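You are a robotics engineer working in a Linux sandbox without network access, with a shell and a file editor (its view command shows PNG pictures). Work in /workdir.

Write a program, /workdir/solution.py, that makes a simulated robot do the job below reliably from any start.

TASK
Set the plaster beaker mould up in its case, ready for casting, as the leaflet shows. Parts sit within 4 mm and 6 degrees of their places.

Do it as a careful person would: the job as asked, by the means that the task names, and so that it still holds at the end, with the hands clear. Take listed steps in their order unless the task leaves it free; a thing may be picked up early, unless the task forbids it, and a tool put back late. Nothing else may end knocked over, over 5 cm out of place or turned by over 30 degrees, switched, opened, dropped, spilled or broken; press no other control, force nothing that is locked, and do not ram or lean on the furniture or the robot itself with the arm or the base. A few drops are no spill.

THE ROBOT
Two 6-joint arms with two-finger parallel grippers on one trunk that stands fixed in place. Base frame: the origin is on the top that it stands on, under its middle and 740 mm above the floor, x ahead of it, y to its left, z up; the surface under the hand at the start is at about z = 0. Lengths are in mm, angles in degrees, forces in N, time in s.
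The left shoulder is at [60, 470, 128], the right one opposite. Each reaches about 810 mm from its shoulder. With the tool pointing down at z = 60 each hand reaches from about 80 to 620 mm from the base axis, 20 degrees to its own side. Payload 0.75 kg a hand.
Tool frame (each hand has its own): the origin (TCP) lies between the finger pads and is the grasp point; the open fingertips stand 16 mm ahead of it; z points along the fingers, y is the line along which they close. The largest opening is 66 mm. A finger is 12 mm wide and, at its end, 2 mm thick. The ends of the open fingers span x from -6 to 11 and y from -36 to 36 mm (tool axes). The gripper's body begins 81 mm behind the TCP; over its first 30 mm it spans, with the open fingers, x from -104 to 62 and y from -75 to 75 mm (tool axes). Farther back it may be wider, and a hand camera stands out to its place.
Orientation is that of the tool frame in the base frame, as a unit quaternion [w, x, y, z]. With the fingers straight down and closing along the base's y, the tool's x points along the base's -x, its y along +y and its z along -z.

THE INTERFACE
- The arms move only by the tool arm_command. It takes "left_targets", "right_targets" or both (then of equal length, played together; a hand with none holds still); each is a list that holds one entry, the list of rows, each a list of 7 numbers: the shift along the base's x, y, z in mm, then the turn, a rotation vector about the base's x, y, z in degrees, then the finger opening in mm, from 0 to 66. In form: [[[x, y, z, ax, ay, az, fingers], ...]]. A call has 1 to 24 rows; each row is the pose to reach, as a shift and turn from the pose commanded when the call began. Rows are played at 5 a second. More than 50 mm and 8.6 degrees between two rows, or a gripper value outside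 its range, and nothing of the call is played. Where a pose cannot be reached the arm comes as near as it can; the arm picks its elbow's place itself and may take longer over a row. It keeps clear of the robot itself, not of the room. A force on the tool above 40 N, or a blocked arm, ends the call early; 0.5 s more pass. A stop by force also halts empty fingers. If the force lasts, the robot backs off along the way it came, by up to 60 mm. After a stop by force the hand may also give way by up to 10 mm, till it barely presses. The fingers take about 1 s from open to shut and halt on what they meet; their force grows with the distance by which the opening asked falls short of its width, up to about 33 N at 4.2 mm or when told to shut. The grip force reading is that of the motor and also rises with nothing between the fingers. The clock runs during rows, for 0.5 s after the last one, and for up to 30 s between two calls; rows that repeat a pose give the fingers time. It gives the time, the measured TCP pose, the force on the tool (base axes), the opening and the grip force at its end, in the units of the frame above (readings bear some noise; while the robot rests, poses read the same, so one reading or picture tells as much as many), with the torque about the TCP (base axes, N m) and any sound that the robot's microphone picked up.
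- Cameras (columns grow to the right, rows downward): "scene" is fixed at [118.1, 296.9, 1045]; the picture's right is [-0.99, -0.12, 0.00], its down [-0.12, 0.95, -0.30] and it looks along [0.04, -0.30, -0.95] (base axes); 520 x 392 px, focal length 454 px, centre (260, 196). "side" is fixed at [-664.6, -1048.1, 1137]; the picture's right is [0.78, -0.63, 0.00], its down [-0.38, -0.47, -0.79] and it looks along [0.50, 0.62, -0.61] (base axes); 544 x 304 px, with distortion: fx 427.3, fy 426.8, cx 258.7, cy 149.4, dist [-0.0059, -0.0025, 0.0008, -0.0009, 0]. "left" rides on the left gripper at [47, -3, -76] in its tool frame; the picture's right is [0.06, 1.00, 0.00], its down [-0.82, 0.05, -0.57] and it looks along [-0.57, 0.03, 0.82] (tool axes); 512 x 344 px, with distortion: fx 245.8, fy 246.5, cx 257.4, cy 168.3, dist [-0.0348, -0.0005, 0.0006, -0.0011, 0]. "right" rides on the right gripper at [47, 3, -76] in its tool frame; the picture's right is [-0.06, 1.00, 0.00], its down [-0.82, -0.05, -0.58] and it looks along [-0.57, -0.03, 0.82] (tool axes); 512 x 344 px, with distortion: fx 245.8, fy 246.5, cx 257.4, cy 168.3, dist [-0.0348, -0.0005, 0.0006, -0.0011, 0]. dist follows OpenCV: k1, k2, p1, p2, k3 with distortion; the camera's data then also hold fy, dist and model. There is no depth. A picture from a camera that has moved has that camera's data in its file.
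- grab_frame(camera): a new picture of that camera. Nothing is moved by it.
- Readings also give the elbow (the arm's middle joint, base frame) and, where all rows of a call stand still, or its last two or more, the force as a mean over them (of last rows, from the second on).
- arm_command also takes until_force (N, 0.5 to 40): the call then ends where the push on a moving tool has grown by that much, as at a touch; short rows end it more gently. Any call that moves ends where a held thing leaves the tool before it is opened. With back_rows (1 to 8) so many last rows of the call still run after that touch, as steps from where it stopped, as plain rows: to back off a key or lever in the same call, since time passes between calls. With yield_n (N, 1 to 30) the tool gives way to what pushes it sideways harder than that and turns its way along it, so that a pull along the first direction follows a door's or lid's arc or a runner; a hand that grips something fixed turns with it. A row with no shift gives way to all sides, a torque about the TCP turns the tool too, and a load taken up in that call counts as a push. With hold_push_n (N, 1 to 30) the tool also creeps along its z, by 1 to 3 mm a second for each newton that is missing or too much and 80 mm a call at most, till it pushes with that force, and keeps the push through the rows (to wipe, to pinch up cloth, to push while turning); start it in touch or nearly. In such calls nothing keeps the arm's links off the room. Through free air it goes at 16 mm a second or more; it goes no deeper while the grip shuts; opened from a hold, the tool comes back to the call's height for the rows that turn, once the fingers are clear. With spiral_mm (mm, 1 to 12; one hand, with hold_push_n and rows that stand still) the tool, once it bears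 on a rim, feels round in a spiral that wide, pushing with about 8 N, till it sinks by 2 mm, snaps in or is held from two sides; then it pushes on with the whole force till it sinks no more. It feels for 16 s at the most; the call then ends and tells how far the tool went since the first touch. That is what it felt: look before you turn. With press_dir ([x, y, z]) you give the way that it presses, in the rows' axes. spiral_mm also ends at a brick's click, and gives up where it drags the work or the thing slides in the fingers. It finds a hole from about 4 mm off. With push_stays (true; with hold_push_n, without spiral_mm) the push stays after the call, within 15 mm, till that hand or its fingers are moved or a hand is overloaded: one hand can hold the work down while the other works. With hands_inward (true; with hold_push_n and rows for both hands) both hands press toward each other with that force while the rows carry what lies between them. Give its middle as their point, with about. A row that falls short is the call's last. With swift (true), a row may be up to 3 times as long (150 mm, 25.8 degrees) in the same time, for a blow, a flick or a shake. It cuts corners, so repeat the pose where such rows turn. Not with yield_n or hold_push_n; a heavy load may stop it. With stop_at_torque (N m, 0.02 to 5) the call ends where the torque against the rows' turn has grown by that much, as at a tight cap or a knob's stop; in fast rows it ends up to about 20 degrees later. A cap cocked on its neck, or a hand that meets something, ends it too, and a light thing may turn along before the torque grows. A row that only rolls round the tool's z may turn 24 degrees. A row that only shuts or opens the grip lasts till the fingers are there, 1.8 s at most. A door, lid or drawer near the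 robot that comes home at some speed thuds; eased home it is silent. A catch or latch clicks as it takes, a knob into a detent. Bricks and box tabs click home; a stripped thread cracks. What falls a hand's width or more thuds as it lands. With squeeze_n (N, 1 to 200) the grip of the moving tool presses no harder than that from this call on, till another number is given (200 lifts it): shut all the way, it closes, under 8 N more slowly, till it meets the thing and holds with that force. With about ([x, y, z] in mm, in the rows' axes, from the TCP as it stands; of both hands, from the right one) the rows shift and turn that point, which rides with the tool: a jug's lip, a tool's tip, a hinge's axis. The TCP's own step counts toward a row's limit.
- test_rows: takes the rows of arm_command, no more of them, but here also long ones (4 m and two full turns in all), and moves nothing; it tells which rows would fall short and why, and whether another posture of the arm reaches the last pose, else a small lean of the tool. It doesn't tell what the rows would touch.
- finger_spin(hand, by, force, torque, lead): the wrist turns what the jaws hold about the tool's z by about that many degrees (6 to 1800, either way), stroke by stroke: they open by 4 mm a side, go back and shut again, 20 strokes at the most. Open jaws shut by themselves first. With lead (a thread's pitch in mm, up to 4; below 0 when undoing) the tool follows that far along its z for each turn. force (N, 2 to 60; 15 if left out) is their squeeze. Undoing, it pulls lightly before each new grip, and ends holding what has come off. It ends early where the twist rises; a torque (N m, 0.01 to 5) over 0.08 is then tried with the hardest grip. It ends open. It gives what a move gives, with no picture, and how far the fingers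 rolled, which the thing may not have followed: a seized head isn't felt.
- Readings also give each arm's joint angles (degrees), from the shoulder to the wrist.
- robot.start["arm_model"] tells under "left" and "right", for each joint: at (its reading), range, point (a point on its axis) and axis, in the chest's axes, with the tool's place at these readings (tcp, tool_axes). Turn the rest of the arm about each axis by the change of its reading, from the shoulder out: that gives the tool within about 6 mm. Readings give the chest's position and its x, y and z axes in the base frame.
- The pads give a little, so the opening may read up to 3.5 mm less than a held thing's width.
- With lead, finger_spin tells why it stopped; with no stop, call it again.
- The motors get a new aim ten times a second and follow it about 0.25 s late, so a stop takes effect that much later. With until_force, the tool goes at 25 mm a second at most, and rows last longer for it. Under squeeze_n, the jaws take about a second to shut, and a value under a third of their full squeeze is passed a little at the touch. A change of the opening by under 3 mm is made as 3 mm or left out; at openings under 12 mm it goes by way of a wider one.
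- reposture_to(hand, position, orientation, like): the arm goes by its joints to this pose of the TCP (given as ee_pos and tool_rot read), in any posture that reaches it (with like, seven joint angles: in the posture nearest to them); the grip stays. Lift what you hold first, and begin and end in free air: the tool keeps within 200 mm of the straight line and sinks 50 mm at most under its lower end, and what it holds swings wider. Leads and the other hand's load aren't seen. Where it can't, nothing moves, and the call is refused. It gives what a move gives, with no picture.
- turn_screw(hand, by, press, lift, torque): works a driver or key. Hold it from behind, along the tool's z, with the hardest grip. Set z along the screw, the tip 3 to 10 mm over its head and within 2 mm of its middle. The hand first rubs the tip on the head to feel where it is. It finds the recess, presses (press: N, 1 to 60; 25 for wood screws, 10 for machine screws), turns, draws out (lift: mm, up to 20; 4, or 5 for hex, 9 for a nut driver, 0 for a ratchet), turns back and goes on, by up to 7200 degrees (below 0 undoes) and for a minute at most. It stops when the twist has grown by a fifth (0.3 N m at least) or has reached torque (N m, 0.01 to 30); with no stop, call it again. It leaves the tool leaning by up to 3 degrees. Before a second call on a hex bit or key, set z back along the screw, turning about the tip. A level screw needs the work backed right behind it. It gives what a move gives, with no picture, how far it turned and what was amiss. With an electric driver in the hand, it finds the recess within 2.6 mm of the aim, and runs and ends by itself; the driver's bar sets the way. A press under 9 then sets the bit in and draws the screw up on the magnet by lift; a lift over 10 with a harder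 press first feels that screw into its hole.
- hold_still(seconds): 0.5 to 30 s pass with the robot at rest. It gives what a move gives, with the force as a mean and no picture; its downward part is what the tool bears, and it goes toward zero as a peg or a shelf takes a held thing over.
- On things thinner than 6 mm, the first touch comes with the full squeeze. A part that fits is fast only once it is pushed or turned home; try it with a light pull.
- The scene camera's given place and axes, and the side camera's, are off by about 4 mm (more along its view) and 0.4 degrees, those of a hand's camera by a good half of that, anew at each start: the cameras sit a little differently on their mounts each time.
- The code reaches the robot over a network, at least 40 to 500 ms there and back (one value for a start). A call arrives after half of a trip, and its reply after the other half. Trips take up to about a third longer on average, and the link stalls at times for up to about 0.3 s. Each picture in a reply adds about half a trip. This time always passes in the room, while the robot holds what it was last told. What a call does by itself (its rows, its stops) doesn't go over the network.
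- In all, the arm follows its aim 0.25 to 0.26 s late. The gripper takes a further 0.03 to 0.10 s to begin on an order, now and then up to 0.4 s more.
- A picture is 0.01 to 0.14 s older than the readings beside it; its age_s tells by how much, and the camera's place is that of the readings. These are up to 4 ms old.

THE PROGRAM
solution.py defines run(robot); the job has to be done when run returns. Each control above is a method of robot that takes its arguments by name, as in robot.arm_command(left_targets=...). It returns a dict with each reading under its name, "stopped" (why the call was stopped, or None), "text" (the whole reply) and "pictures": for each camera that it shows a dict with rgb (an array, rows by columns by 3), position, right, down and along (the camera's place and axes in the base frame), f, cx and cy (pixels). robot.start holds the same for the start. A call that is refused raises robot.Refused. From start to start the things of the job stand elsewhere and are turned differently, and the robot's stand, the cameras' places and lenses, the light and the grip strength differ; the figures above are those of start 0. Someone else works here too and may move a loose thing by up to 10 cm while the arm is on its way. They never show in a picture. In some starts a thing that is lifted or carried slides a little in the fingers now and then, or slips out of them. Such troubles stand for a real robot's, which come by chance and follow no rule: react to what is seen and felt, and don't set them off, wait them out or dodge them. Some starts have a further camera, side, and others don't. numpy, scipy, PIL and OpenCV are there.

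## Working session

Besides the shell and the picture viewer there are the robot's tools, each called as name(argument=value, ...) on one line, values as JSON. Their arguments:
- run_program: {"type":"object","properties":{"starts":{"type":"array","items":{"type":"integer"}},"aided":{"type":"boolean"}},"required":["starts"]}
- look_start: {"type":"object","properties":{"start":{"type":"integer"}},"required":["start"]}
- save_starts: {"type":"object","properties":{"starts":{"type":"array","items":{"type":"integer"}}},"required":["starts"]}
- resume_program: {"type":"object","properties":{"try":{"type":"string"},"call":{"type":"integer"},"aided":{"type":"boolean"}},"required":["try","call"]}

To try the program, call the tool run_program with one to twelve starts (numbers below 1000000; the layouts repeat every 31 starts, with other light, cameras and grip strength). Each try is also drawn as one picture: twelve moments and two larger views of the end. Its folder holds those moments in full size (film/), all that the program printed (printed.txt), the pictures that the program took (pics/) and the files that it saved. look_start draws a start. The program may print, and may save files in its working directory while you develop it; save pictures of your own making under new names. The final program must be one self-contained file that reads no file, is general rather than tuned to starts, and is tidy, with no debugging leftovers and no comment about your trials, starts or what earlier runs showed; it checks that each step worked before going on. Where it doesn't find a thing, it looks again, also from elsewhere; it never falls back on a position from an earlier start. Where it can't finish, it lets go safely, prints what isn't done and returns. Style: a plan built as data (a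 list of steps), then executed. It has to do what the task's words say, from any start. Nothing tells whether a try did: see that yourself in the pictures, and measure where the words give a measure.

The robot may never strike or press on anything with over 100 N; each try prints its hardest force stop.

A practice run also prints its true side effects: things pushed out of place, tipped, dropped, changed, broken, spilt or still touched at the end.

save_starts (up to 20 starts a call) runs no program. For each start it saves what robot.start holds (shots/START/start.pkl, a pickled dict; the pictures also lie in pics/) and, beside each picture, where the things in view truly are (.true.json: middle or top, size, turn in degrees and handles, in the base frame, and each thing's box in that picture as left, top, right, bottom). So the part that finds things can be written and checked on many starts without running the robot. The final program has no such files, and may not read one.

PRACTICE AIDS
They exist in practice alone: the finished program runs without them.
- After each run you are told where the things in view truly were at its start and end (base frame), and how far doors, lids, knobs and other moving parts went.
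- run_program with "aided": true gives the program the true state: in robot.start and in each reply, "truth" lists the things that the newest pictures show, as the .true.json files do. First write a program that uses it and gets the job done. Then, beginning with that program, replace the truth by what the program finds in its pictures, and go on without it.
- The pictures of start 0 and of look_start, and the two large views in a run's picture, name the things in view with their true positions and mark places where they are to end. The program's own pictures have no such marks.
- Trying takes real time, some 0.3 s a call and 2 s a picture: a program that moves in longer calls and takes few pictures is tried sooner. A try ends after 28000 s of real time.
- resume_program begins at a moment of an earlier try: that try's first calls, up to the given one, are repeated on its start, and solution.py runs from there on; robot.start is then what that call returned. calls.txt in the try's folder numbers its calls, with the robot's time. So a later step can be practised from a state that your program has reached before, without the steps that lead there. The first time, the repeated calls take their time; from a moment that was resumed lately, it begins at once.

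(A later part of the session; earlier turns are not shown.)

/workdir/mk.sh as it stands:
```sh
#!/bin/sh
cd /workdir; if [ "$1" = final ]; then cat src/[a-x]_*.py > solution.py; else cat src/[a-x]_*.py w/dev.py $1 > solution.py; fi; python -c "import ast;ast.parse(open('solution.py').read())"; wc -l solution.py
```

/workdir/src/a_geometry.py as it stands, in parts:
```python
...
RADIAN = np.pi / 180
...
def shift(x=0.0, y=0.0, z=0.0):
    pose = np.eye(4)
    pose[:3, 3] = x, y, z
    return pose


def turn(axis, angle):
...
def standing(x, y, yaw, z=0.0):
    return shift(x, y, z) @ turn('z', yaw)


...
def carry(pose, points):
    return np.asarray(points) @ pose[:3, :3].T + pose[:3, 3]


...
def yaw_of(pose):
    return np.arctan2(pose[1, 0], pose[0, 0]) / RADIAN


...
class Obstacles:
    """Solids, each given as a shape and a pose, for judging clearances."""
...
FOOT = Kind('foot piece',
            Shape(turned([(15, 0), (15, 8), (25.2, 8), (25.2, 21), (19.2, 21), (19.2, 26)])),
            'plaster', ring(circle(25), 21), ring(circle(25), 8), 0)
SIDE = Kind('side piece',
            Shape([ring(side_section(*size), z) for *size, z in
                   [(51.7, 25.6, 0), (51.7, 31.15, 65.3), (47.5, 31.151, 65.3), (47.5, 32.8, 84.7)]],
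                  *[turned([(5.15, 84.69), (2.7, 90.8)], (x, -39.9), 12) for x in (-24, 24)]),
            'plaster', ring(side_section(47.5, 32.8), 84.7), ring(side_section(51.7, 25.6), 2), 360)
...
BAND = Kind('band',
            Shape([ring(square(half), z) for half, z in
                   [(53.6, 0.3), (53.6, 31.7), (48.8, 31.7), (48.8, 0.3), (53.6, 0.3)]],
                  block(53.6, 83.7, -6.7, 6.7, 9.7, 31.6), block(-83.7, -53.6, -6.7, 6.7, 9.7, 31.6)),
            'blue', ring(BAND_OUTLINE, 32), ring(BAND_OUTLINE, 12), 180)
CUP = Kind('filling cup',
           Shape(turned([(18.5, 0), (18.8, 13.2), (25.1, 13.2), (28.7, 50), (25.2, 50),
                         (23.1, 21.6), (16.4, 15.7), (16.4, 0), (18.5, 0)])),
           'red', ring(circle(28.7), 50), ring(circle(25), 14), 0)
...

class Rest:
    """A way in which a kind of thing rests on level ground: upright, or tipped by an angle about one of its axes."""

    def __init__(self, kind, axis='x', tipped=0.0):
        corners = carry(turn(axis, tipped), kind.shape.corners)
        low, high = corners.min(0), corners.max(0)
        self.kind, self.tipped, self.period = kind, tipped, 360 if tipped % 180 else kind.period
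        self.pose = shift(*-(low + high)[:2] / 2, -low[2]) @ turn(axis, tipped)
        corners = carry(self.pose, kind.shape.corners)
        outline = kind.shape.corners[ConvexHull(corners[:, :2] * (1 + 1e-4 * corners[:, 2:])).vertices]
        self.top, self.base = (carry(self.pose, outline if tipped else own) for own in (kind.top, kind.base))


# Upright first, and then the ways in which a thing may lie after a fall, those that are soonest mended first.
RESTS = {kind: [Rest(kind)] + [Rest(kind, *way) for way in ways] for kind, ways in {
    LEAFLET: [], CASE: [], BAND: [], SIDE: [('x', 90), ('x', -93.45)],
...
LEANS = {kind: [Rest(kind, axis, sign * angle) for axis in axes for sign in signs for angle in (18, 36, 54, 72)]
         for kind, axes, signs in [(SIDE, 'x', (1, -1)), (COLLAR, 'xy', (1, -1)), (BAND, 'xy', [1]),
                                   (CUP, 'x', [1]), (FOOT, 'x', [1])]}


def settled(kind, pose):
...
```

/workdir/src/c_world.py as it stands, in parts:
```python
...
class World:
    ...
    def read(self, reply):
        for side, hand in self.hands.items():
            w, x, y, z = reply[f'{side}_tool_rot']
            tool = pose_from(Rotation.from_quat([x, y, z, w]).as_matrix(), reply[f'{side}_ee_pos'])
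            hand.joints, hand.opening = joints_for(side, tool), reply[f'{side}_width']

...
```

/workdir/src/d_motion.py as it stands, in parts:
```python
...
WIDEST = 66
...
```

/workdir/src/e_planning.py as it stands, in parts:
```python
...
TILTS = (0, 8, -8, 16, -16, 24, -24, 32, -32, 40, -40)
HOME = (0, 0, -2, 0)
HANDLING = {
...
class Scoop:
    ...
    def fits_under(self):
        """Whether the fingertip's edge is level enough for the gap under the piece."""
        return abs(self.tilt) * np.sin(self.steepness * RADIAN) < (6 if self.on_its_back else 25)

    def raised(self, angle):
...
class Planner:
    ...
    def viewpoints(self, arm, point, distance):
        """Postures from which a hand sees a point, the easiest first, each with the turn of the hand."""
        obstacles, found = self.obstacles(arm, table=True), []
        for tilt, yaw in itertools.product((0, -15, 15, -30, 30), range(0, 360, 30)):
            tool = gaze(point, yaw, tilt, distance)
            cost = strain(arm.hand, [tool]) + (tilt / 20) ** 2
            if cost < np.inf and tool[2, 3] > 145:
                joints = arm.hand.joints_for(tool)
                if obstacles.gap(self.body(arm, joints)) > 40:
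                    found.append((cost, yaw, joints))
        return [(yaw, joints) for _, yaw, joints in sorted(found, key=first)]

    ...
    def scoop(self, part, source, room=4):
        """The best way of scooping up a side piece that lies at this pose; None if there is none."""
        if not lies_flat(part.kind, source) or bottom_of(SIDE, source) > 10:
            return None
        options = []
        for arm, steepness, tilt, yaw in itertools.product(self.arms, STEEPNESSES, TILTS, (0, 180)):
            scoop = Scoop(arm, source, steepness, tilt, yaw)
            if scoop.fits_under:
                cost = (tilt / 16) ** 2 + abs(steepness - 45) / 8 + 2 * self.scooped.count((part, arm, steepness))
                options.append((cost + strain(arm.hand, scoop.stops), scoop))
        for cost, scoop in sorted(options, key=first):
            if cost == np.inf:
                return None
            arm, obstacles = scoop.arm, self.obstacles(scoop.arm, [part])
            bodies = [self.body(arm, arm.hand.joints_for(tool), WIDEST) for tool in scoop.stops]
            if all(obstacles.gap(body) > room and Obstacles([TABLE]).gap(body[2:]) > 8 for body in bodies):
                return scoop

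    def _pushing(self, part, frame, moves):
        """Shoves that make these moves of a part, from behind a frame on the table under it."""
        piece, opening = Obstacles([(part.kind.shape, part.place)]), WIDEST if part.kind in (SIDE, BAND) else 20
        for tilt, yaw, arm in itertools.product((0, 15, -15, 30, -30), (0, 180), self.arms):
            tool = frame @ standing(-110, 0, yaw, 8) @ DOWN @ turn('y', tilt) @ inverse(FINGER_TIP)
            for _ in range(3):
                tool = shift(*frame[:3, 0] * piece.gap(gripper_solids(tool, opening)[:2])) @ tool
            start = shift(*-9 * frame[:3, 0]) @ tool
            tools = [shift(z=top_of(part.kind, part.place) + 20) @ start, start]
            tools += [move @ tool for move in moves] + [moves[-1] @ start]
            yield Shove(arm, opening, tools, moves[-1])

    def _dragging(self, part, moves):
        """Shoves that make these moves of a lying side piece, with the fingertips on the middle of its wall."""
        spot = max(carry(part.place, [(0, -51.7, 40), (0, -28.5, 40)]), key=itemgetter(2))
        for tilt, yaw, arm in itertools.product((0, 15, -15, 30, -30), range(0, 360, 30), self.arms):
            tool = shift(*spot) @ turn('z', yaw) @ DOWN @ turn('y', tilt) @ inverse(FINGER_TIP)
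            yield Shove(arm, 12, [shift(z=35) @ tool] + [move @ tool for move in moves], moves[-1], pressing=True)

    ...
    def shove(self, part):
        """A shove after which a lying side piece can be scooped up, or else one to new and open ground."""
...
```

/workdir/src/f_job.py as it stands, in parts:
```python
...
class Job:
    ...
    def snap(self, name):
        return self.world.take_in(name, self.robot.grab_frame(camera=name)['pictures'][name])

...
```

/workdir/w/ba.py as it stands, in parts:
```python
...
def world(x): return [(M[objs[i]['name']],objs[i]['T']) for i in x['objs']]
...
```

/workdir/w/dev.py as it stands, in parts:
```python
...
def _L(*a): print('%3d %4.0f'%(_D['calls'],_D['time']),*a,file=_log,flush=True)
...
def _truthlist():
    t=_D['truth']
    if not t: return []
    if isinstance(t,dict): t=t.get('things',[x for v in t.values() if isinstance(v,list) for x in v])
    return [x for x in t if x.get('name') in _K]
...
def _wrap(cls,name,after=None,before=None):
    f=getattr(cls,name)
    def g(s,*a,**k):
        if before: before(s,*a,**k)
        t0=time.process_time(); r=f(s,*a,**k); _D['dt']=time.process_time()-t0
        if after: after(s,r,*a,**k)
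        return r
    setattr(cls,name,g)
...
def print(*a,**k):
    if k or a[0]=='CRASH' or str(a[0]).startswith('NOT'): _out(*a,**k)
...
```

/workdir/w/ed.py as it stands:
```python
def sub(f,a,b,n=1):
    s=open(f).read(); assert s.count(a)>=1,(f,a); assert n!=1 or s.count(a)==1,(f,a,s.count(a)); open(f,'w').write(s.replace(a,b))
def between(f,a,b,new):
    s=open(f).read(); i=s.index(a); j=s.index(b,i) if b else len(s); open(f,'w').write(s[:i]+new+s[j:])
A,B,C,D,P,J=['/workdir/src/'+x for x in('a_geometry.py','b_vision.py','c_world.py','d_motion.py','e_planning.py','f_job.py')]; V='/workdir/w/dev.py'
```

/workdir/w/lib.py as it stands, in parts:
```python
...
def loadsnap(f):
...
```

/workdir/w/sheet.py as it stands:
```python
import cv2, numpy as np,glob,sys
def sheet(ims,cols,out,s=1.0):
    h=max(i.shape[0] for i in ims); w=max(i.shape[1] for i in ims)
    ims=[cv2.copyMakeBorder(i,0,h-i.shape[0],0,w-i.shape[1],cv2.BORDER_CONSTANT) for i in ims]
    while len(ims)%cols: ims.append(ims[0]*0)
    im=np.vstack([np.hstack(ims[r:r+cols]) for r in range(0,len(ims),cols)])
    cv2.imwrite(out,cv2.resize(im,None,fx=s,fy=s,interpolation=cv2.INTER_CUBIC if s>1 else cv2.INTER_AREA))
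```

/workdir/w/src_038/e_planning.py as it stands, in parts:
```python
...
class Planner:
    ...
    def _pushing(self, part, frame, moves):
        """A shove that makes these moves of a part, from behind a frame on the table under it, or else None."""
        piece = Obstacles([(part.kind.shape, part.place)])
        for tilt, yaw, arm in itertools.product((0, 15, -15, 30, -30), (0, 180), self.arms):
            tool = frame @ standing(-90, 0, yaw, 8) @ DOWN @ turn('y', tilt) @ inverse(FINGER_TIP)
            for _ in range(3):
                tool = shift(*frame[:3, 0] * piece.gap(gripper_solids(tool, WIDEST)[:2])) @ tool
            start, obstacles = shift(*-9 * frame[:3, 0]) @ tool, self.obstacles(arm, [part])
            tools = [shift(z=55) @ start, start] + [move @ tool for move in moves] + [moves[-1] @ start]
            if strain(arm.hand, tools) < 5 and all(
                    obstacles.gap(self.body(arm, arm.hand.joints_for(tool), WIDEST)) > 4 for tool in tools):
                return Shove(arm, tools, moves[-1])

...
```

run_program(starts=[84,85,86,87,88,89], aided=true)

```text
start 84: the program ran to its end; ended at 1541 s after 504 calls; force stops 0; side effects: none; picture: runs/047_start84/film.png
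truly, at the start (base frame, mm): foot piece middle [527.0, 394.0, 13.0], turned -32.0 degrees; side piece middle [419.0, 353.0, 46.0], turned 115.0 degrees; side piece middle [375.0, 157.0, 46.0], turned -17.0 degrees; side piece middle [551.0, 235.0, 46.0], turned 159.0 degrees; side piece middle [86.0, 142.0, 46.0], turned 156.0 degrees; collar half middle [133.0, -70.0, 12.0], turned -145.0 degrees; collar half middle [159.0, -275.0, 12.0], turned 88.0 degrees; mould band middle [384.0, -219.0, 16.0], turned 110.0 degrees; filling cup middle [476.0, -26.0, 25.0], turned 78.0 degrees; mould case middle [315.0, 24.0, 31.0], turned -101.0 degrees; leaflet middle [642.0, -52.0, 133.0], turned -100.0 degrees
truly, at the end (base frame, mm): foot piece middle [315.0, 23.0, 33.0], turned -132.0 degrees; side piece middle [321.0, 58.0, 74.0], turned 169.0 degrees; side piece middle [308.0, -11.0, 74.0], turned -10.0 degrees; side piece middle [350.0, 17.0, 74.0], turned 79.0 degrees; side piece middle [280.0, 30.0, 74.0], turned -101.0 degrees; collar half middle [292.0, 28.0, 125.0], turned -101.0 degrees; collar half middle [338.0, 19.0, 125.0], turned 79.0 degrees; mould band middle [315.0, 24.0, 110.0], turned 79.0 degrees; filling cup middle [314.0, 24.0, 148.0], turned 64.0 degrees

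start 85: the program ran to its end; ended at 1726 s after 563 calls; force stops 0; side effects: none; picture: runs/047_start85/film.png
truly, at the start (base frame, mm): foot piece middle [423.0, 132.0, 13.0], turned 97.0 degrees; side piece middle [380.0, 245.0, 46.0], turned 86.0 degrees; side piece middle [195.0, 234.0, 46.0], turned -89.0 degrees; side piece middle [418.0, -20.0, 46.0], turned 71.0 degrees; side piece middle [26.0, 136.0, 46.0], turned 74.0 degrees; collar half middle [17.0, -159.0, 12.0], turned 50.0 degrees; collar half middle [90.0, -301.0, 12.0], turned 94.0 degrees; mould band middle [310.0, -273.0, 16.0], turned -99.0 degrees; filling cup middle [426.0, -128.0, 25.0], turned -30.0 degrees; mould case middle [251.0, -68.0, 31.0], turned -91.0 degrees; leaflet middle [587.0, -89.0, 133.0], turned -94.0 degrees
truly, at the end (base frame, mm): foot piece middle [250.0, -68.0, 33.0], turned -54.0 degrees; side piece middle [287.0, -68.0, 74.0], turned 89.0 degrees; side piece middle [215.0, -67.0, 74.0], turned -91.0 degrees; side piece middle [250.0, -103.0, 74.0], turned -1.0 degrees; side piece middle [252.0, -33.0, 74.0], turned 179.0 degrees; collar half middle [227.0, -68.0, 125.0], turned -91.0 degrees; collar half middle [275.0, -68.0, 125.0], turned 89.0 degrees; mould band middle [252.0, -67.0, 110.0], turned -91.0 degrees; filling cup middle [251.0, -68.0, 148.0], turned -92.0 degrees

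start 86: the program ran to its end; ended at 1474 s after 400 calls; force stops 0; side effects: none; picture: runs/047_start86/film.png
truly, at the start (base frame, mm): foot piece middle [202.0, 166.0, 13.0], turned 176.0 degrees; side piece middle [221.0, 318.0, 46.0], turned 7.0 degrees; side piece middle [360.0, 208.0, 46.0], turned 140.0 degrees; side piece middle [-3.0, 134.0, 46.0], turned 102.0 degrees; side piece middle [301.0, 446.0, 46.0], turned -26.0 degrees; collar half middle [161.0, -177.0, 12.0], turned -51.0 degrees; collar half middle [352.0, -357.0, 12.0], turned 163.0 degrees; mould band middle [360.0, -199.0, 16.0], turned -96.0 degrees; filling cup middle [491.0, -225.0, 25.0], turned -78.0 degrees; mould case middle [284.0, 24.0, 31.0], turned -82.0 degrees; leaflet middle [594.0, 110.0, 133.0], turned -80.0 degrees
truly, at the end (base frame, mm): foot piece middle [284.0, 24.0, 33.0], turned 94.0 degrees; side piece middle [249.0, 19.0, 74.0], turned -82.0 degrees; side piece middle [395.0, 56.0, 25.0], turned -174.0 degrees; side piece middle [-3.0, 134.0, 46.0], turned 102.0 degrees; side piece middle [301.0, 446.0, 46.0], turned -26.0 degrees; collar half middle [161.0, -177.0, 12.0], turned -51.0 degrees; collar half middle [352.0, -357.0, 12.0], turned 163.0 degrees; mould band middle [360.0, -199.0, 16.0], turned -96.0 degrees; filling cup middle [491.0, -225.0, 25.0], turned -78.0 degrees
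CRASH lost part

start 87: the program ran to its end; ended at 3130 s after 963 calls; force stops 0; side effects: none; picture: runs/047_start87/film.png
truly, at the start (base frame, mm): foot piece middle [283.0, 222.0, 13.0], turned 65.0 degrees; side piece middle [456.0, 77.0, 46.0], turned -117.0 degrees; side piece middle [79.0, 124.0, 46.0], turned 96.0 degrees; side piece middle [228.0, 101.0, 46.0], turned 62.0 degrees; side piece middle [248.0, 319.0, 46.0], turned -144.0 degrees; collar half middle [132.0, -204.0, 12.0], turned -114.0 degrees; collar half middle [341.0, -243.0, 12.0], turned 179.0 degrees; mould band middle [424.0, -384.0, 16.0], turned -180.0 degrees; filling cup middle [452.0, -105.0, 25.0], turned 71.0 degrees; mould case middle [295.0, -86.0, 31.0], turned -86.0 degrees; leaflet middle [632.0, -91.0, 133.0], turned -85.0 degrees
truly, at the end (base frame, mm): foot piece middle [294.0, -86.0, 33.0], turned -171.0 degrees; side piece middle [259.0, -89.0, 74.0], turned -86.0 degrees; side piece middle [296.0, -122.0, 74.0], turned 4.0 degrees; side piece middle [292.0, -51.0, 74.0], turned -176.0 degrees; side piece middle [331.0, -84.0, 74.0], turned 94.0 degrees; collar half middle [271.0, -88.0, 125.0], turned -86.0 degrees; collar half middle [319.0, -84.0, 125.0], turned 94.0 degrees; mould band middle [295.0, -86.0, 110.0], turned 94.0 degrees; filling cup middle [295.0, -85.0, 148.0], turned -14.0 degrees

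start 88: the program ran to its end; ended at 3074 s after 1038 calls; force stops 1, the hardest at 45 N; side effects: none; picture: runs/047_start88/film.png
truly, at the start (base frame, mm): foot piece middle [537.0, 332.0, 13.0], turned 161.0 degrees; side piece middle [151.0, 105.0, 46.0], turned 34.0 degrees; side piece middle [198.0, 347.0, 46.0], turned 37.0 degrees; side piece middle [552.0, 181.0, 46.0], turned 0.0 degrees; side piece middle [463.0, 54.0, 46.0], turned -90.0 degrees; collar half middle [130.0, -151.0, 12.0], turned 46.0 degrees; collar half middle [176.0, -301.0, 12.0], turned -65.0 degrees; mould band middle [370.0, -300.0, 16.0], turned -51.0 degrees; filling cup middle [241.0, -130.0, 25.0], turned 154.0 degrees; mould case middle [327.0, 15.0, 31.0], turned -97.0 degrees; leaflet middle [632.0, -99.0, 133.0], turned -100.0 degrees
truly, at the end (base frame, mm): foot piece middle [327.0, 15.0, 33.0], turned 63.0 degrees; side piece middle [292.0, 19.0, 74.0], turned -97.0 degrees; side piece middle [322.0, -20.0, 74.0], turned -7.0 degrees; side piece middle [331.0, 49.0, 74.0], turned 173.0 degrees; side piece middle [363.0, 11.0, 74.0], turned 83.0 degrees; collar half middle [304.0, 18.0, 125.0], turned -98.0 degrees; collar half middle [352.0, 12.0, 125.0], turned 83.0 degrees; mould band middle [328.0, 16.0, 110.0], turned -97.0 degrees; filling cup middle [329.0, 15.0, 148.0], turned 176.0 degrees

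start 89: the program ran to its end; ended at 3853 s after 1165 calls; force stops 0; side effects: none; picture: runs/047_start89/film.png
truly, at the start (base frame, mm): foot piece middle [331.0, 159.0, 13.0], turned -99.0 degrees; side piece middle [303.0, 229.0, 46.0], turned 179.0 degrees; side piece middle [84.0, 222.0, 46.0], turned -83.0 degrees; side piece middle [230.0, 350.0, 46.0], turned 31.0 degrees; side piece middle [522.0, 397.0, 46.0], turned 13.0 degrees; collar half middle [120.0, -324.0, 12.0], turned -112.0 degrees; collar half middle [110.0, -108.0, 12.0], turned 59.0 degrees; mould band middle [398.0, -208.0, 16.0], turned 58.0 degrees; filling cup middle [497.0, 199.0, 25.0], turned 79.0 degrees; mould case middle [322.0, 4.0, 31.0], turned -97.0 degrees
truly, at the end (base frame, mm): foot piece middle [321.0, 4.0, 33.0], turned 33.0 degrees; side piece middle [325.0, 39.0, 74.0], turned 174.0 degrees; side piece middle [357.0, 0.0, 74.0], turned 84.0 degrees; side piece middle [286.0, 8.0, 74.0], turned -96.0 degrees; side piece middle [317.0, -31.0, 74.0], turned -6.0 degrees; collar half middle [345.0, 1.0, 125.0], turned 84.0 degrees; collar half middle [298.0, 7.0, 125.0], turned -96.0 degrees; mould band middle [322.0, 5.0, 110.0], turned -96.0 degrees; filling cup middle [322.0, 4.0, 148.0], turned 102.0 degrees
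```

```bash
cd /workdir; for s in 86; do echo == $s; grep "NOTE\|SETBACK\|CRASH\|END" runs/047_start$s/log.txt | cut -c1-200 | tail -14; done; for s in 88 89; do echo == $s; grep "NOTE\|SETBACK\|CRASH\|END" runs/047_start$s/log.txt | grep -v "closely.*True\|dropped$" | cut -c1-170; done
```

```text
== 86
206  642 NOTE closely 0s side 0 [ 573  294] False [] TRUE []
216  672 NOTE closely 63s side 4 [ 401   71] False [] TRUE [([395.0, 56.0, 25.0], 90, -174.0)]
231  746 NOTE closely 69s side 4 [ 401   71] False [] TRUE [([395.0, 56.0, 25.0], 90, -174.0)]
284  953 NOTE closely 16s side 3 [ 573  293] False [] TRUE []
287  982 NOTE closely 0s side 0 [ 573  293] False [] TRUE []
297 1012 NOTE closely 71s side 4 [ 401   71] False [] TRUE [([395.0, 56.0, 25.0], 90, -174.0)]
312 1086 NOTE closely 56s side 4 [ 401   71] False [] TRUE [([395.0, 56.0, 25.0], 90, -174.0)]
375 1322 NOTE closely 71s side 4 [ 277   32] False [] TRUE [([249.0, 19.0, 74.0], 0, -82.0), ([395.0, 56.0, 25.0], 90, -174.0)]
387 1389 NOTE closely 66s side 4 [ 277   32] False [] TRUE [([249.0, 19.0, 74.0], 0, -82.0), ([395.0, 56.0, 25.0], 90, -174.0)]
397 1449 NOTE closely 13s side 3 [ 573  293] False [] TRUE []
400 1474 NOTE closely 0s side 0 [ 573  293] False [] TRUE []
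400 1474 SETBACK not found: side piece
400 1474 CRASH lost part
400 1474 END
== 88
124  311 NOTE DROP side piece 5 [550.0, 176.1, 252.2] [('side', [564.0, 254.0, 15.0], 94)]
195  505 SETBACK the left arm cannot reach that far
234  602 NOTE DROP side piece 4 [123.8, 1.7, 180.1] [('side', [76.0, 43.0, 23.0], 91), ('side', [564.0, 254.0, 15.0], 94)]
266  710 NOTE DROP side piece 6 [449.5, 66.1, 272.4] [('side', [76.0, 43.0, 23.0], 91), ('side', [564.0, 254.0, 15.0], 94), ('side', [507.0, 24.0, 15.0], 94)]
286  799 NOTE scoop left 93 45 0 0 [ 556.8  252.8   14.1]
339  940 NOTE DROP side piece 6 [174.5, 8.0, 266.3] [('side', [76.0, 43.0, 23.0], 91), ('side', [507.0, 24.0, 15.0], 94)]
372 1054 NOTE DROP side piece 4 [184.4, 46.4, 180.8] [('side', [76.0, 43.0, 23.0], 91), ('side', [190.0, -34.0, 21.0], 92), ('side', [507.0, 24.0, 15.0], 94)]
390 1126 NOTE shove 4s [ 68.7  41.3  22.6] 50 None
390 1126 NOTE shove 1s [ 500.1   22.9   14.1] -72 ('left', True, array([ 466.9,  127.8,   14.1]), '-72')
400 1166 NOTE pushed [([76.0, 43.0, 23.0], 91, 49.0), ([190.0, -34.0, 21.0], 92, 174.0), ([476.0, 117.0, 15.0], 94, -75.0)]
416 1240 NOTE shove 4s [ 68.7  41.4  22.6] 50 None
416 1240 NOTE shove 0s [ 469.5  115.3   14.1] -75 ('left', True, array([ 479.9,  153.9,   14.1]), '-75')
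425 1269 NOTE pushed [([76.0, 43.0, 23.0], 91, 49.0), ([190.0, -34.0, 21.0], 92, 174.0), ([483.0, 144.0, 15.0], 94, -76.0)]
438 1332 NOTE shove 4s [ 68.7  41.4  22.6] 50 None
438 1332 NOTE shove 0s [ 476.3  142.3   14.1] -76 ('left', True, array([ 487.2,  180.8,   14.1]), '-76')
447 1361 NOTE pushed [([76.0, 43.0, 23.0], 91, 49.0), ([190.0, -34.0, 21.0], 92, 174.0), ([492.0, 169.0, 15.0], 94, -77.0)]
459 1420 NOTE shove 3s [ 68.6  41.4  22.6] 50 ('left', False, array([ 34.1,  61.2,  22.6]), '70')
469 1458 NOTE pushed [([54.0, 63.0, 25.0], 90, 72.0), ([190.0, -34.0, 21.0], 92, 174.0), ([492.0, 169.0, 15.0], 94, -77.0)]
469 1458 SETBACK the side piece does not stay in its place
483 1525 NOTE shove 1s [ 45.3  59.4  16.8] -107 ('left', True, array([ 74.6,  86.6,  16.8]), '-107')
487 1538 SETBACK stopped in row 8 (left hand): the force on the tool passed its limit at 45 N (the readings are from after the stop); the commanded pose is now the measur
491 1551 NOTE shove 1s [ 45.2  58.2  16.8] -110 ('left', True, array([ 75.8,  84.0,  16.8]), '-110')
500 1582 NOTE pushed [([63.0, 70.0, 19.0], 93, 50.0), ([190.0, -34.0, 21.0], 92, 174.0), ([492.0, 169.0, 15.0], 94, -77.0)]
515 1650 NOTE scoop left 92 45 0 0 [ 55.0  69.1  19.7]
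566 1776 NOTE DROP side piece 6 [94.9, 88.2, 238.7] [('side', [-32.0, 161.0, 15.0], 94), ('side', [190.0, -34.0, 21.0], 92), ('side', [492.0, 169.0, 15.0], 94)]
583 1851 NOTE scoop left 93 38 0 0 [-39.9 159.9  14.1]
664 2058 NOTE shove 0s [ 484.8  167.2   14.1] -77 ('left', True, array([ 475.7,  206.1,   14.1]), '-77')
673 2083 NOTE pushed [([190.0, -34.0, 21.0], 92, 174.0), ([486.0, 199.0, 15.0], 94, -77.0)]
686 2144 NOTE scoop left 93 55 24 180 [ 478.0  197.1   14.1]
764 2340 NOTE shove 2s [181.9 -36.0  20.9] 174 ('left', True, array([ 189.0,   33.7,   20.9]), '174')
773 2369 NOTE pushed [([185.0, 12.0, 15.0], 94, 172.0)]
787 2435 NOTE shove 1s [ 177.1   10.0   14.1] 172 ('left', True, array([ 182.5,   49.6,   14.1]), '172')
796 2462 NOTE pushed [([189.0, 42.0, 15.0], 94, 172.0)]
810 2530 NOTE scoop right 93 55 -8 0 [ 181.2   40.6   14.1]
1038 3074 END
== 89
 41  129 NOTE DROP foot piece 8 [329.9, 136.6, 131.2] []
 61  210 NOTE turning 7s left 49 180 [ 269.9  164.3   13.0] slants 15 15 [ 230.0  150.0   26.0]
 92  288 NOTE turning 6s left 49 180 [ 230.3  150.2   13.0] slants 45 45 [ 190.8 -170.8   25.2]
127  394 NOTE turning 0s right 49 90 [ 200.0 -180.0   25.2] slants 60 30 [ 200.0 -180.0    0.0]
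244  702 NOTE DROP side piece 6 [307.7, 226.8, 269.5] [('side', [283.0, 312.0, 17.0], 90)]
317  927 NOTE DROP side piece 6 [70.6, 211.3, 228.4] [('side', [283.0, 312.0, 17.0], 90), ('side', [-3.0, 255.0, 17.0], 90)]
336 1018 NOTE scoop left 90 45 8 180 [ 289.0  309.6   16.8]
347 1058 SETBACK the side piece is not in the fingers
364 1146 NOTE scoop left 90 55 0 180 [ 294.0  300.8   16.8]
375 1186 SETBACK the side piece is not in the fingers
392 1269 NOTE scoop left 90 38 8 180 [ 299.4  291.8   16.8]
445 1420 NOTE DROP side piece 5 [134.2, 4.7, 229.1] [('side', [140.0, -37.0, 33.0], 67), ('side', [-3.0, 255.0, 17.0], 90)]
461 1499 NOTE scoop left 90 45 0 0 [   2.5  253.8   16.8]
542 1721 SETBACK the right arm cannot reach that far
585 1836 NOTE DROP side piece 11 [120.9, 32.7, 236.3] [('side', [140.0, -37.0, 33.0], 67), ('side', [186.0, 166.0, 17.0], 90)]
604 1930 NOTE scoop left 90 38 8 180 [ 190.6  163.6   16.8]
686 2148 NOTE shove 1s [143.5 -38.6  33.0] -5 ('left', True, array([ 183.9,   18.6,   33.0]), '-5')
695 2180 NOTE pushed [([168.0, 2.0, 17.0], 90, -15.0)]
708 2244 NOTE shove 1s [171.3  -1.6  16.8] -16 ('left', True, array([ 143.9,  104.9,   16.8]), '-16')
718 2276 NOTE pushed [([141.0, 97.0, 17.0], 90, -15.0)]
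732 2352 NOTE scoop right 90 55 0 0 [ 146.0   94.1   16.8]
744 2395 SETBACK the side piece is not in the fingers
763 2484 NOTE scoop left 90 45 -8 0 [ 148.1  103.6   16.8]
775 2526 SETBACK the side piece is not in the fingers
794 2613 NOTE scoop left 90 55 0 0 [ 150.1  113.2   16.8]
806 2653 SETBACK the side piece is not in the fingers
825 2742 NOTE scoop right 90 55 0 0 [ 153.3  122.5   16.8]
837 2786 SETBACK the side piece is not in the fingers
856 2878 NOTE scoop right 90 45 -8 0 [ 156.7  132.6   16.8]
868 2924 SETBACK the side piece is not in the fingers
887 3017 NOTE scoop right 90 45 -8 0 [ 159.0  142.3   16.8]
899 3063 SETBACK the side piece is not in the fingers
918 3153 NOTE scoop left 90 38 -8 0 [ 161.9  150.7   16.8]
1075 3570 SETBACK the band is not where it was
1165 3852 END
```

```bash
cd /workdir && ls runs/047_start86/pics | grep png | awk -F_ '$1>205 && $1<262' | tr '\n' ' '; ls runs/047_start86/snap*; grep "pic" runs/047_start86/log.txt | awk '$1>205 && $1<232' | cut -c1-80; cat w/cs.py; cat w/t62.py | head -40
```

```text
208_left.png 213_right.png 218_right.png 223_right.png 227_left.png 232_left.png 235_left.png 238_left.png 241_left.png 246_scene.png 249_left.png 251_left.png 253_left.png 255_left.png runs/047_start86/snap005.pkl
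runs/047_start86/snap033.pkl
runs/047_start86/snap070.pkl
runs/047_start86/snap107.pkl
runs/047_start86/snap125.pkl
runs/047_start86/snap206.pkl
runs/047_start86/snap287.pkl
runs/047_start86/snap400.pkl
207  642   pic76 scene 0.1s ca1:158/74/100
207  642   pic77 scene 0.1s ca1:158/74/100
210  655   pic78 left 0.1s ca1:128/64/83
212  661   pic79 left 0.1s ca1:163/86/95
214  667   pic80 left 0.1s ca1:122/83/99 si5:143/40/96?
216  672   pic81 left 0.1s ca1:100/63/23
222  723   pic82 right 0.1s ca1:199/85/88
225  732   pic83 right 0.1s ca1:154/79/100
228  739   pic84 right 0.1s ca1:224/88/98
231  746   pic85 right 0.1s ca1:162/75/89
exec(open('/workdir/w/sheet.py').read())
import os,sys
fs=[f for f in sorted(glob.glob('/workdir/runs/%s/pics/*.png'%sys.argv[1])) if int(sys.argv[2])<=int(os.path.basename(f)[:3])<=int(sys.argv[3])]
ims=[]
for f in fs:
    im=cv2.resize(cv2.imread(f),(512,344)); cv2.putText(im,os.path.basename(f)[:-4],(8,40),0,1.1,(0,255,255),2); ims.append(im)
c=max(3,int(np.ceil(np.sqrt(len(ims))))); sheet(ims,c,sys.argv[4] if len(sys.argv)>4 else '/workdir/w/a.png',3.1/c); print(len(ims))
exec(open('/workdir/w/lib.py').read())
def fresh():
    J=loadsnap('runs/039_start108/snap062.pkl'); W=J.world
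    W.put(W.things[4],W.case,W.case.place@PLAN[0].seat)
    m=[t for t in W.missing if t.kind is SIDE]; W.put(m[0],W.case,W.case.place@PLAN[1].seat); m[1].last_seen=(365,70)
    return J,W,m[1]
fs=sorted(glob.glob('runs/039_start108/pics/*.png'))[-10:-2]; ims=[]
for group,which in ((fs[:4],0),(fs[4:],0),(fs[:4],1),(fs[4:],2)):
    J,W,t=fresh(); S=[]; pt=(364,86)
    if which==1: t=min([x for x in W.known if x.kind is SIDE],key=lambda x:np.hypot(*(x.middle[:2]-(305,120)))); pt=t.middle[:2]+(20,10); W.forget(t)
    if which==2: W.put(t,None,found); t=W.things[9]; W.forget(t)
    for f in group:
        name=f.split('_')[-1][:-4]; v=W.take_in(name,loadpic(f)); W.track(v,name); S.append(W.sighting(v,name))
    t0=time.time(); W.find_closely(S,t,pt); print('%.0fs'%(time.time()-t0),t.pose is not None)
    if which==0: found=t.pose
    seen=[]
    for m,p,l,e in W.offers:
        if all(farthest(t.kind,p,q)>12 for q in seen) and len(seen)<3: seen.append(p); print('   %.2f %.2f'%(m,e),carry(p,t.kind.shape.middle),'%.0f %.0f'%(lean_of(p),yaw_of(p)),l)
```

```bash
cd /workdir && python - <<'E'
exec(open('/workdir/w/sheet.py').read())
ims=[cv2.resize(cv2.imread('runs/047_start86/ov%03d.jpg'%n),(512,344),interpolation=cv2.INTER_AREA) for n in(77,78,79,80,82,84)]
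sheet(ims,3,'/workdir/w/a.png',1.0)
E
grep -n grab_frame runs/047_start86/calls.txt | sed -n 70,100p | cut -c1-60 | tr '\n' ';'
```

```text
225:225 732.2 s grab_frame;228:228 738.6 s grab_frame;231:231 745.8 s grab_frame;235:235 790.5 s grab_frame;239:239 805.5 s grab_frame;243:243 819.6 s grab_frame;247:247 831.5 s grab_frame;251:251 845.1 s grab_frame;254:254 856.8 s grab_frame;258:258 870.5 s grab_frame;263:263 886.1 s grab_frame;267:267 899.3 s grab_frame;271:271 912.5 s grab_frame;275:275 924.2 s grab_frame;278:278 935.9 s grab_frame;281:281 943.0 s grab_frame;284:284 953.4 s grab_frame;288:288 981.6 s grab_frame;291:291 995.4 s grab_frame;293:293 1001.1 s grab_frame;295:295 1006.8 s grab_frame;297:297 1012.3 s grab_frame;303:303 1062.9 s grab_frame;306:306 1072.4 s grab_frame;309:309 1078.7 s grab_frame;312:312 1085.8 s grab_frame;316:316 1130.5 s grab_frame;320:320 1145.1 s grab_frame;324:324 1158.8 s grab_frame;328:328 1170.5 s grab_frame;332:332 1184.0 s grab_frame;
```

View /workdir/w/a.png

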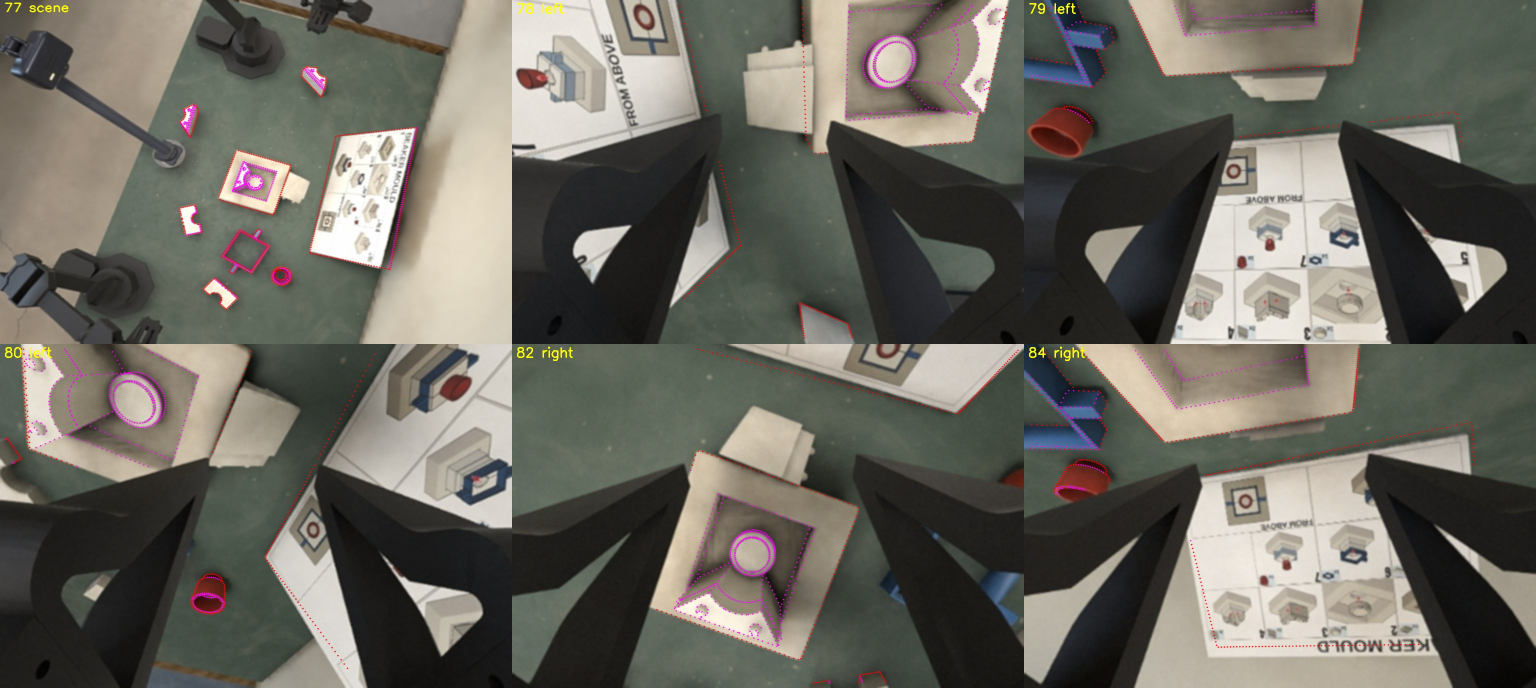

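```bash
cd /workdir && python - <<'E'
exec(open('w/ed.py').read())
between(A,"class Rest:","# Upright first",'''class Rest:
    """A way in which a kind of thing rests on level ground: rolled about its height, and tipped about an axis."""

    def __init__(self, kind, axis='x', tipped=0.0, rolled=0.0):
        turning = turn(axis, tipped) @ turn('z', rolled)
        corners = carry(turning, kind.shape.corners)
        low, high = corners.min(0), corners.max(0)
        self.kind, self.tipped, self.period = kind, tipped, 360 if tipped % 180 else kind.period
        self.pose = shift(*-(low + high)[:2] / 2, -low[2]) @ turning
        corners = carry(self.pose, kind.shape.corners)
        outline = kind.shape.corners[ConvexHull(corners[:, :2] * (1 + 1e-4 * corners[:, 2:])).vertices]
        self.top, self.base = (carry(self.pose, outline if tipped else own) for own in (kind.top, kind.base))


''')
sub(A,"""                                   (CUP, 'x', [1]), (FOOT, 'x', [1])]}
""","""                                   (CUP, 'x', [1]), (FOOT, 'x', [1])]}
LEANS[SIDE] += [Rest(SIDE, 'x', tipped, rolled) for tipped in (90, -90) for rolled in (-45, -22, 22, 45)]
""")
sub(P,'''        """Whether the fingertip's edge is level enough for the gap under the piece."""
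        return abs(self.tilt) * np.sin(self.steepness * RADIAN) < (6 if self.on_its_back else 25)
''','''        """Whether the fingertip lies flat enough for the gap under the piece."""
        return self.steepness + abs(self.tilt) < (47 if self.on_its_back else 80)
''')
sub(P,"abs(steepness - 45) / 8 + 2","steepness / 8 + 2")
sub(P,'''        piece, opening = Obstacles([(part.kind.shape, part.place)]), WIDEST if part.kind in (SIDE, BAND) else 20
        for tilt, yaw, arm in itertools.product((0, 15, -15, 30, -30), (0, 180), self.arms):
''','''        piece, openings = Obstacles([(part.kind.shape, part.place)]), [WIDEST] * (part.kind in (SIDE, BAND)) + [20]
        for opening, tilt, yaw, arm in itertools.product(openings, (0, 15, -15, 30, -30), (0, 180), self.arms):
''')
E
cat > w/e23.py <<'E'
_RESUME='/workdir/runs/047_start86/snap206.pkl'; _GIVEUP=1
def _pushed(J,r,p,s):
    _L('NOTE pushed', [(t['centre'],t['tilt'],t['yaw']) for t in (J.snap('scene'),_truthlist())[1] if t['name']==p.kind.name and t['tilt']>3])
_wrap(_Job,'push',_pushed)
_l0=_load
def _load(robot,f):
    J=_l0(robot,f)
    for t in J.world.missing: t.last_seen=(401,71)
    return J
E
./mk.sh w/e23.py; (timeout 400 python w/t66.py 6 70 > w/o1.txt &  timeout 400 python w/t66.py 7 70 > w/o2.txt; wait); cat w/o1.txt w/o2.txt
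```

```text
2402 solution.py
76 [443.4  40.5  16.8] 99 2 dp [ 440.4 -271.4   16.8] 6s
76 [438.3  77.   16.8] 166 2 dd [430.8 -97.1  16.8] 3s
75 [ 492.5 -164.3   16.8] 79 2 pp [443.4  21.6  16.8] 3s
75 [ 490.6 -132.6   16.8] 119 2 pp [405.3  55.   16.8] 7s
76 [470.7  33.9  16.8] -58 2 pp [254.2 187.2  16.8] 9s
76 [416.9 -15.3  16.8] -73 2 dp [ 501.2 -225.7   16.8] 8s
75 [ 121.8 -108.1   16.8] -21 2 dp [197.5  76.8  16.8] 3s
76 [427.9  22.5  16.8] 154 3 ddp [ 419.9 -104.6   16.8] 6s
Counter({0: 22, 1: 19, 2: 7, 3: 1})
74 [508.9 -40.3  16.8] 35 2 dp [482.7 224.2  16.8] 5s
76 [446.8  -9.6  16.8] -122 3 ppp [ 469.  -375.6   16.8] 7s
76 [423.3 -33.2  16.8] -100 fail pppdd [440.3 -66.5  16.8] 13s
Counter({0: 26, 1: 24, 2: 1, 3: 1, 'fail': 1})
```

resume_program(try="047_start86", call=206, aided=true)

```text
start 86: the program ran to its end; ended at 982 s after 107 calls; force stops 0; side effects: none; picture: runs/048_start86/film.png
truly, at the start (base frame, mm): foot piece middle [202.0, 166.0, 13.0], turned 176.0 degrees; side piece middle [221.0, 318.0, 46.0], turned 7.0 degrees; side piece middle [360.0, 208.0, 46.0], turned 140.0 degrees; side piece middle [-3.0, 134.0, 46.0], turned 102.0 degrees; side piece middle [301.0, 446.0, 46.0], turned -26.0 degrees; collar half middle [161.0, -177.0, 12.0], turned -51.0 degrees; collar half middle [352.0, -357.0, 12.0], turned 163.0 degrees; mould band middle [360.0, -199.0, 16.0], turned -96.0 degrees; filling cup middle [491.0, -225.0, 25.0], turned -78.0 degrees; mould case middle [284.0, 24.0, 31.0], turned -82.0 degrees; leaflet middle [594.0, 110.0, 133.0], turned -80.0 degrees
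truly, at the end (base frame, mm): foot piece middle [284.0, 24.0, 33.0], turned 94.0 degrees; side piece middle [249.0, 21.0, 74.0], turned -83.0 degrees; side piece middle [395.0, 56.0, 25.0], turned -174.0 degrees; side piece middle [320.0, 28.0, 74.0], turned 98.0 degrees; side piece middle [288.0, -12.0, 74.0], turned 8.0 degrees; collar half middle [161.0, -177.0, 12.0], turned -51.0 degrees; collar half middle [352.0, -357.0, 12.0], turned 163.0 degrees; mould band middle [360.0, -199.0, 16.0], turned -96.0 degrees; filling cup middle [491.0, -225.0, 25.0], turned -78.0 degrees
NOT done: the left side piece into the case
NOT done: the near collar half onto the keys
NOT done: the far collar half onto the keys
NOT done: the band onto the shoulders
NOT done: the filling cup into the collar
```

```bash
cd /workdir && r=$(ls -d runs/*_start86 | tail -1); grep "NOTE\|SETBACK\|CRASH\|END" $r/log.txt | cut -c1-200 | tail -30
```

```text
 13  675 NOTE closely 102s side 4 [ 401   71] True [] TRUE [([395.0, 56.0, 25.0], 90, -174.0)]
 98  935 NOTE shove 5s [ 387.0   64.5   24.4] -174 None
 98  935 SETBACK no hand can get at the side piece
 99  935 NOTE shove 5s [ 387.1   64.5   24.3] -174 None
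 99  935 SETBACK no hand can get at the side piece
100  935 NOTE shove 5s [ 387.2   64.5   24.3] -174 None
100  935 SETBACK no hand can get at the side piece
101  935 NOTE shove 5s [ 387.2   64.5   24.3] -174 None
101  935 SETBACK no hand can get at the side piece
102  935 NOTE shove 5s [ 387.3   64.5   24.3] -174 None
102  935 SETBACK no hand can get at the side piece
103  935 NOTE shove 5s [ 387.3   64.5   24.3] -174 None
103  935 SETBACK no hand can get at the side piece
104  935 NOTE shove 5s [ 387.4   64.6   24.3] -174 None
104  935 SETBACK no hand can get at the side piece
105  935 NOTE shove 5s [ 387.5   64.6   24.3] -174 None
105  935 SETBACK no hand can get at the side piece
106  935 NOTE shove 5s [ 387.5   64.6   24.3] -174 None
106  935 SETBACK no hand can get at the side piece
107  935 NOTE shove 4s [ 387.5   64.6   24.3] -174 None
107  935 SETBACK no hand can get at the side piece
107  935 END
```

```bash
cd /workdir && python - <<'E'
exec(open('w/ed.py').read())
sub(P,'''        piece, openings = Obstacles([(part.kind.shape, part.place)]), [WIDEST] * (part.kind in (SIDE, BAND)) + [20]
        for opening, tilt, yaw, arm in itertools.product(openings, (0, 15, -15, 30, -30), (0, 180), self.arms):
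            tool = frame @ standing(-110, 0, yaw, 8)''','''        piece = Obstacles([(part.kind.shape, part.place)])
        stances = [(WIDEST, 0), (20, 0), (12, 24), (12, -24)] if part.kind in (SIDE, BAND) else [(20, 0)]
        for (opening, aside), tilt, yaw, arm in itertools.product(stances, COARSE_TILTS, (0, 180), self.arms):
            tool = frame @ standing(-110, aside, yaw, 8)''')
sub(P,"(0, 15, -15, 30, -30), range","COARSE_TILTS, range")
sub(P,"(0, -15, 15, -30, 30), range","COARSE_TILTS, range")
sub(P,"HOME = (0, 0, -2, 0)","COARSE_TILTS = (0, -15, 15, -30, 30)\nHOME = (0, 0, -2, 0)")
E
sed -i "s#047_start86/snap206#048_start86/snap097#" w/e23.py; ./mk.sh w/e23.py; ls runs/048_start86/snap09*; sed -n '300,304p' runs/048_start86/calls.txt; tail -1 runs/048_start86/calls.txt
python - <<'E'
exec(open('/workdir/w/lib.py').read())
J=loadsnap('runs/048_start86/snap097.pkl'); W=J.world
p=[t for t in W.known if t.kind is SIDE and not t.parent][0]
s=J.planner.shove(p); print(s and (s.arm.side,s.opening,carry(s.move,p.middle),yaw_of(s.move)))
E
```

```text
2404 solution.py
runs/048_start86/snap097.pkl
runs/048_start86/snap098.pkl
runs/048_start86/snap099.pkl
300 921.9 s arm_command
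301 926.5 s arm_command
302 932.0 s arm_command
303 935.1 s arm_command
304 935.2 s grab_frame
313 982.2 s grab_frame
('left', 12, array([398.6, -44.9,  24.4]), np.float64(2.416800398602832e-16))
```

resume_program(try="048_start86", call=303, aided=true)

```text
start 86: the program ran to its end; ended at 1233 s after 56 calls; force stops 0; side effects: none; picture: runs/049_start86/film.png
truly, at the start (base frame, mm): foot piece middle [202.0, 166.0, 13.0], turned 176.0 degrees; side piece middle [221.0, 318.0, 46.0], turned 7.0 degrees; side piece middle [360.0, 208.0, 46.0], turned 140.0 degrees; side piece middle [-3.0, 134.0, 46.0], turned 102.0 degrees; side piece middle [301.0, 446.0, 46.0], turned -26.0 degrees; collar half middle [161.0, -177.0, 12.0], turned -51.0 degrees; collar half middle [352.0, -357.0, 12.0], turned 163.0 degrees; mould band middle [360.0, -199.0, 16.0], turned -96.0 degrees; filling cup middle [491.0, -225.0, 25.0], turned -78.0 degrees; mould case middle [284.0, 24.0, 31.0], turned -82.0 degrees; leaflet middle [594.0, 110.0, 133.0], turned -80.0 degrees
truly, at the end (base frame, mm): foot piece middle [284.0, 24.0, 33.0], turned 93.0 degrees; side piece middle [249.0, 20.0, 74.0], turned -83.0 degrees; side piece middle [399.0, -88.0, 25.0], turned 162.0 degrees; side piece middle [319.0, 28.0, 74.0], turned 97.0 degrees; side piece middle [288.0, -12.0, 74.0], turned 8.0 degrees; collar half middle [161.0, -177.0, 12.0], turned -51.0 degrees; collar half middle [352.0, -357.0, 12.0], turned 163.0 degrees; mould band middle [359.0, -204.0, 16.0], turned -95.0 degrees; filling cup middle [491.0, -225.0, 25.0], turned -78.0 degrees
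NOT done: the left side piece into the case
NOT done: the near collar half onto the keys
NOT done: the far collar half onto the keys
NOT done: the band onto the shoulders
NOT done: the filling cup into the collar
```

```bash
cd /workdir && r=$(ls -d runs/*_start86 | tail -1); grep "NOTE\|SETBACK\|CRASH\|END" $r/log.txt | cut -c1-200 | tail -30
```

```text
  4  938 NOTE shove 8s [ 387.0   64.5   24.4] -174 ('left', False, array([398.7, -44.9,  24.4]), '-174')
 12  971 NOTE pushed [([405.0, -33.0, 25.0], 90, -172.0)]
 25 1010 NOTE closely 93s side 4 [407 -28] True [] TRUE [([405.0, -33.0, 25.0], 90, -172.0), ([319.0, 28.0, 74.0], 0, 97.0), ([288.0, -12.0, 74.0], 0, 8.0)]
 27 1049 NOTE shove 6s [397.9 -25.2  24.7] -173 ('left', False, array([407.0, -94.6,  24.7]), '-173')
 35 1081 NOTE pushed [([399.0, -88.0, 25.0], 90, 162.0)]
 45 1111 NOTE closely 39s side 4 [404 -82] True [] TRUE [([399.0, -88.0, 25.0], 90, 162.0)]
 47 1147 NOTE shove 10s [391.7 -79.6  24.4] 162 None
 47 1147 SETBACK no hand can get at the side piece
 48 1147 NOTE shove 9s [391.8 -80.6  24.5] 162 None
 48 1147 SETBACK no hand can get at the side piece
 49 1147 NOTE shove 9s [391.9 -80.6  24.6] 162 None
 49 1147 SETBACK no hand can get at the side piece
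 50 1147 NOTE shove 9s [391.9 -80.6  24.7] 162 None
 50 1147 SETBACK no hand can get at the side piece
 51 1147 NOTE shove 9s [392.0 -80.6  24.8] 162 None
 51 1147 SETBACK no hand can get at the side piece
 52 1147 NOTE shove 10s [392.0 -80.6  24.9] 162 None
 52 1147 SETBACK no hand can get at the side piece
 53 1147 NOTE shove 9s [392.0 -80.6  25.0] 162 None
 53 1147 SETBACK no hand can get at the side piece
 54 1147 NOTE shove 8s [392.1 -80.6  25.0] 162 None
 54 1147 SETBACK no hand can get at the side piece
 55 1147 NOTE shove 9s [392.1 -80.6  25.1] 162 None
 55 1147 SETBACK no hand can get at the side piece
 56 1147 NOTE shove 10s [392.1 -80.6  25.2] 162 None
 56 1147 SETBACK no hand can get at the side piece
 56 1147 END
```

```bash
cd /workdir && ls runs/049_start86/ov* | wc -l; grep pic runs/049_start86/log.txt | cut -c1-40 | sed -n 9,18p; python - <<'E'
exec(open('/workdir/w/sheet.py').read())
ims=[cv2.resize(cv2.imread('runs/049_start86/ov%03d.jpg'%n),(512,344),interpolation=cv2.INTER_AREA) for n in(11,12,13,14,15,16)]
sheet(ims,3,'/workdir/w/a.png',1.0)
E
```

```text
22
 36 1081   pic9 scene 0.1s ca1:155/70/10
 39 1095   pic10 right 0.1s ca1:70/68/71
 41 1100   pic11 right 0.1s ca1:96/56/44
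 43 1105   pic12 right 0.2s ca1:79/64/59
 45 1111   pic13 right 0.1s ca1:65/81/80
 48 1147   pic14 scene 0.2s ca1:155/68/1
 49 1147   pic15 scene 0.1s ca1:155/68/1
 50 1147   pic16 scene 0.1s ca1:155/70/1
 51 1147   pic17 scene 0.1s ca1:155/71/1
 52 1147   pic18 scene 0.1s ca1:155/70/1
```

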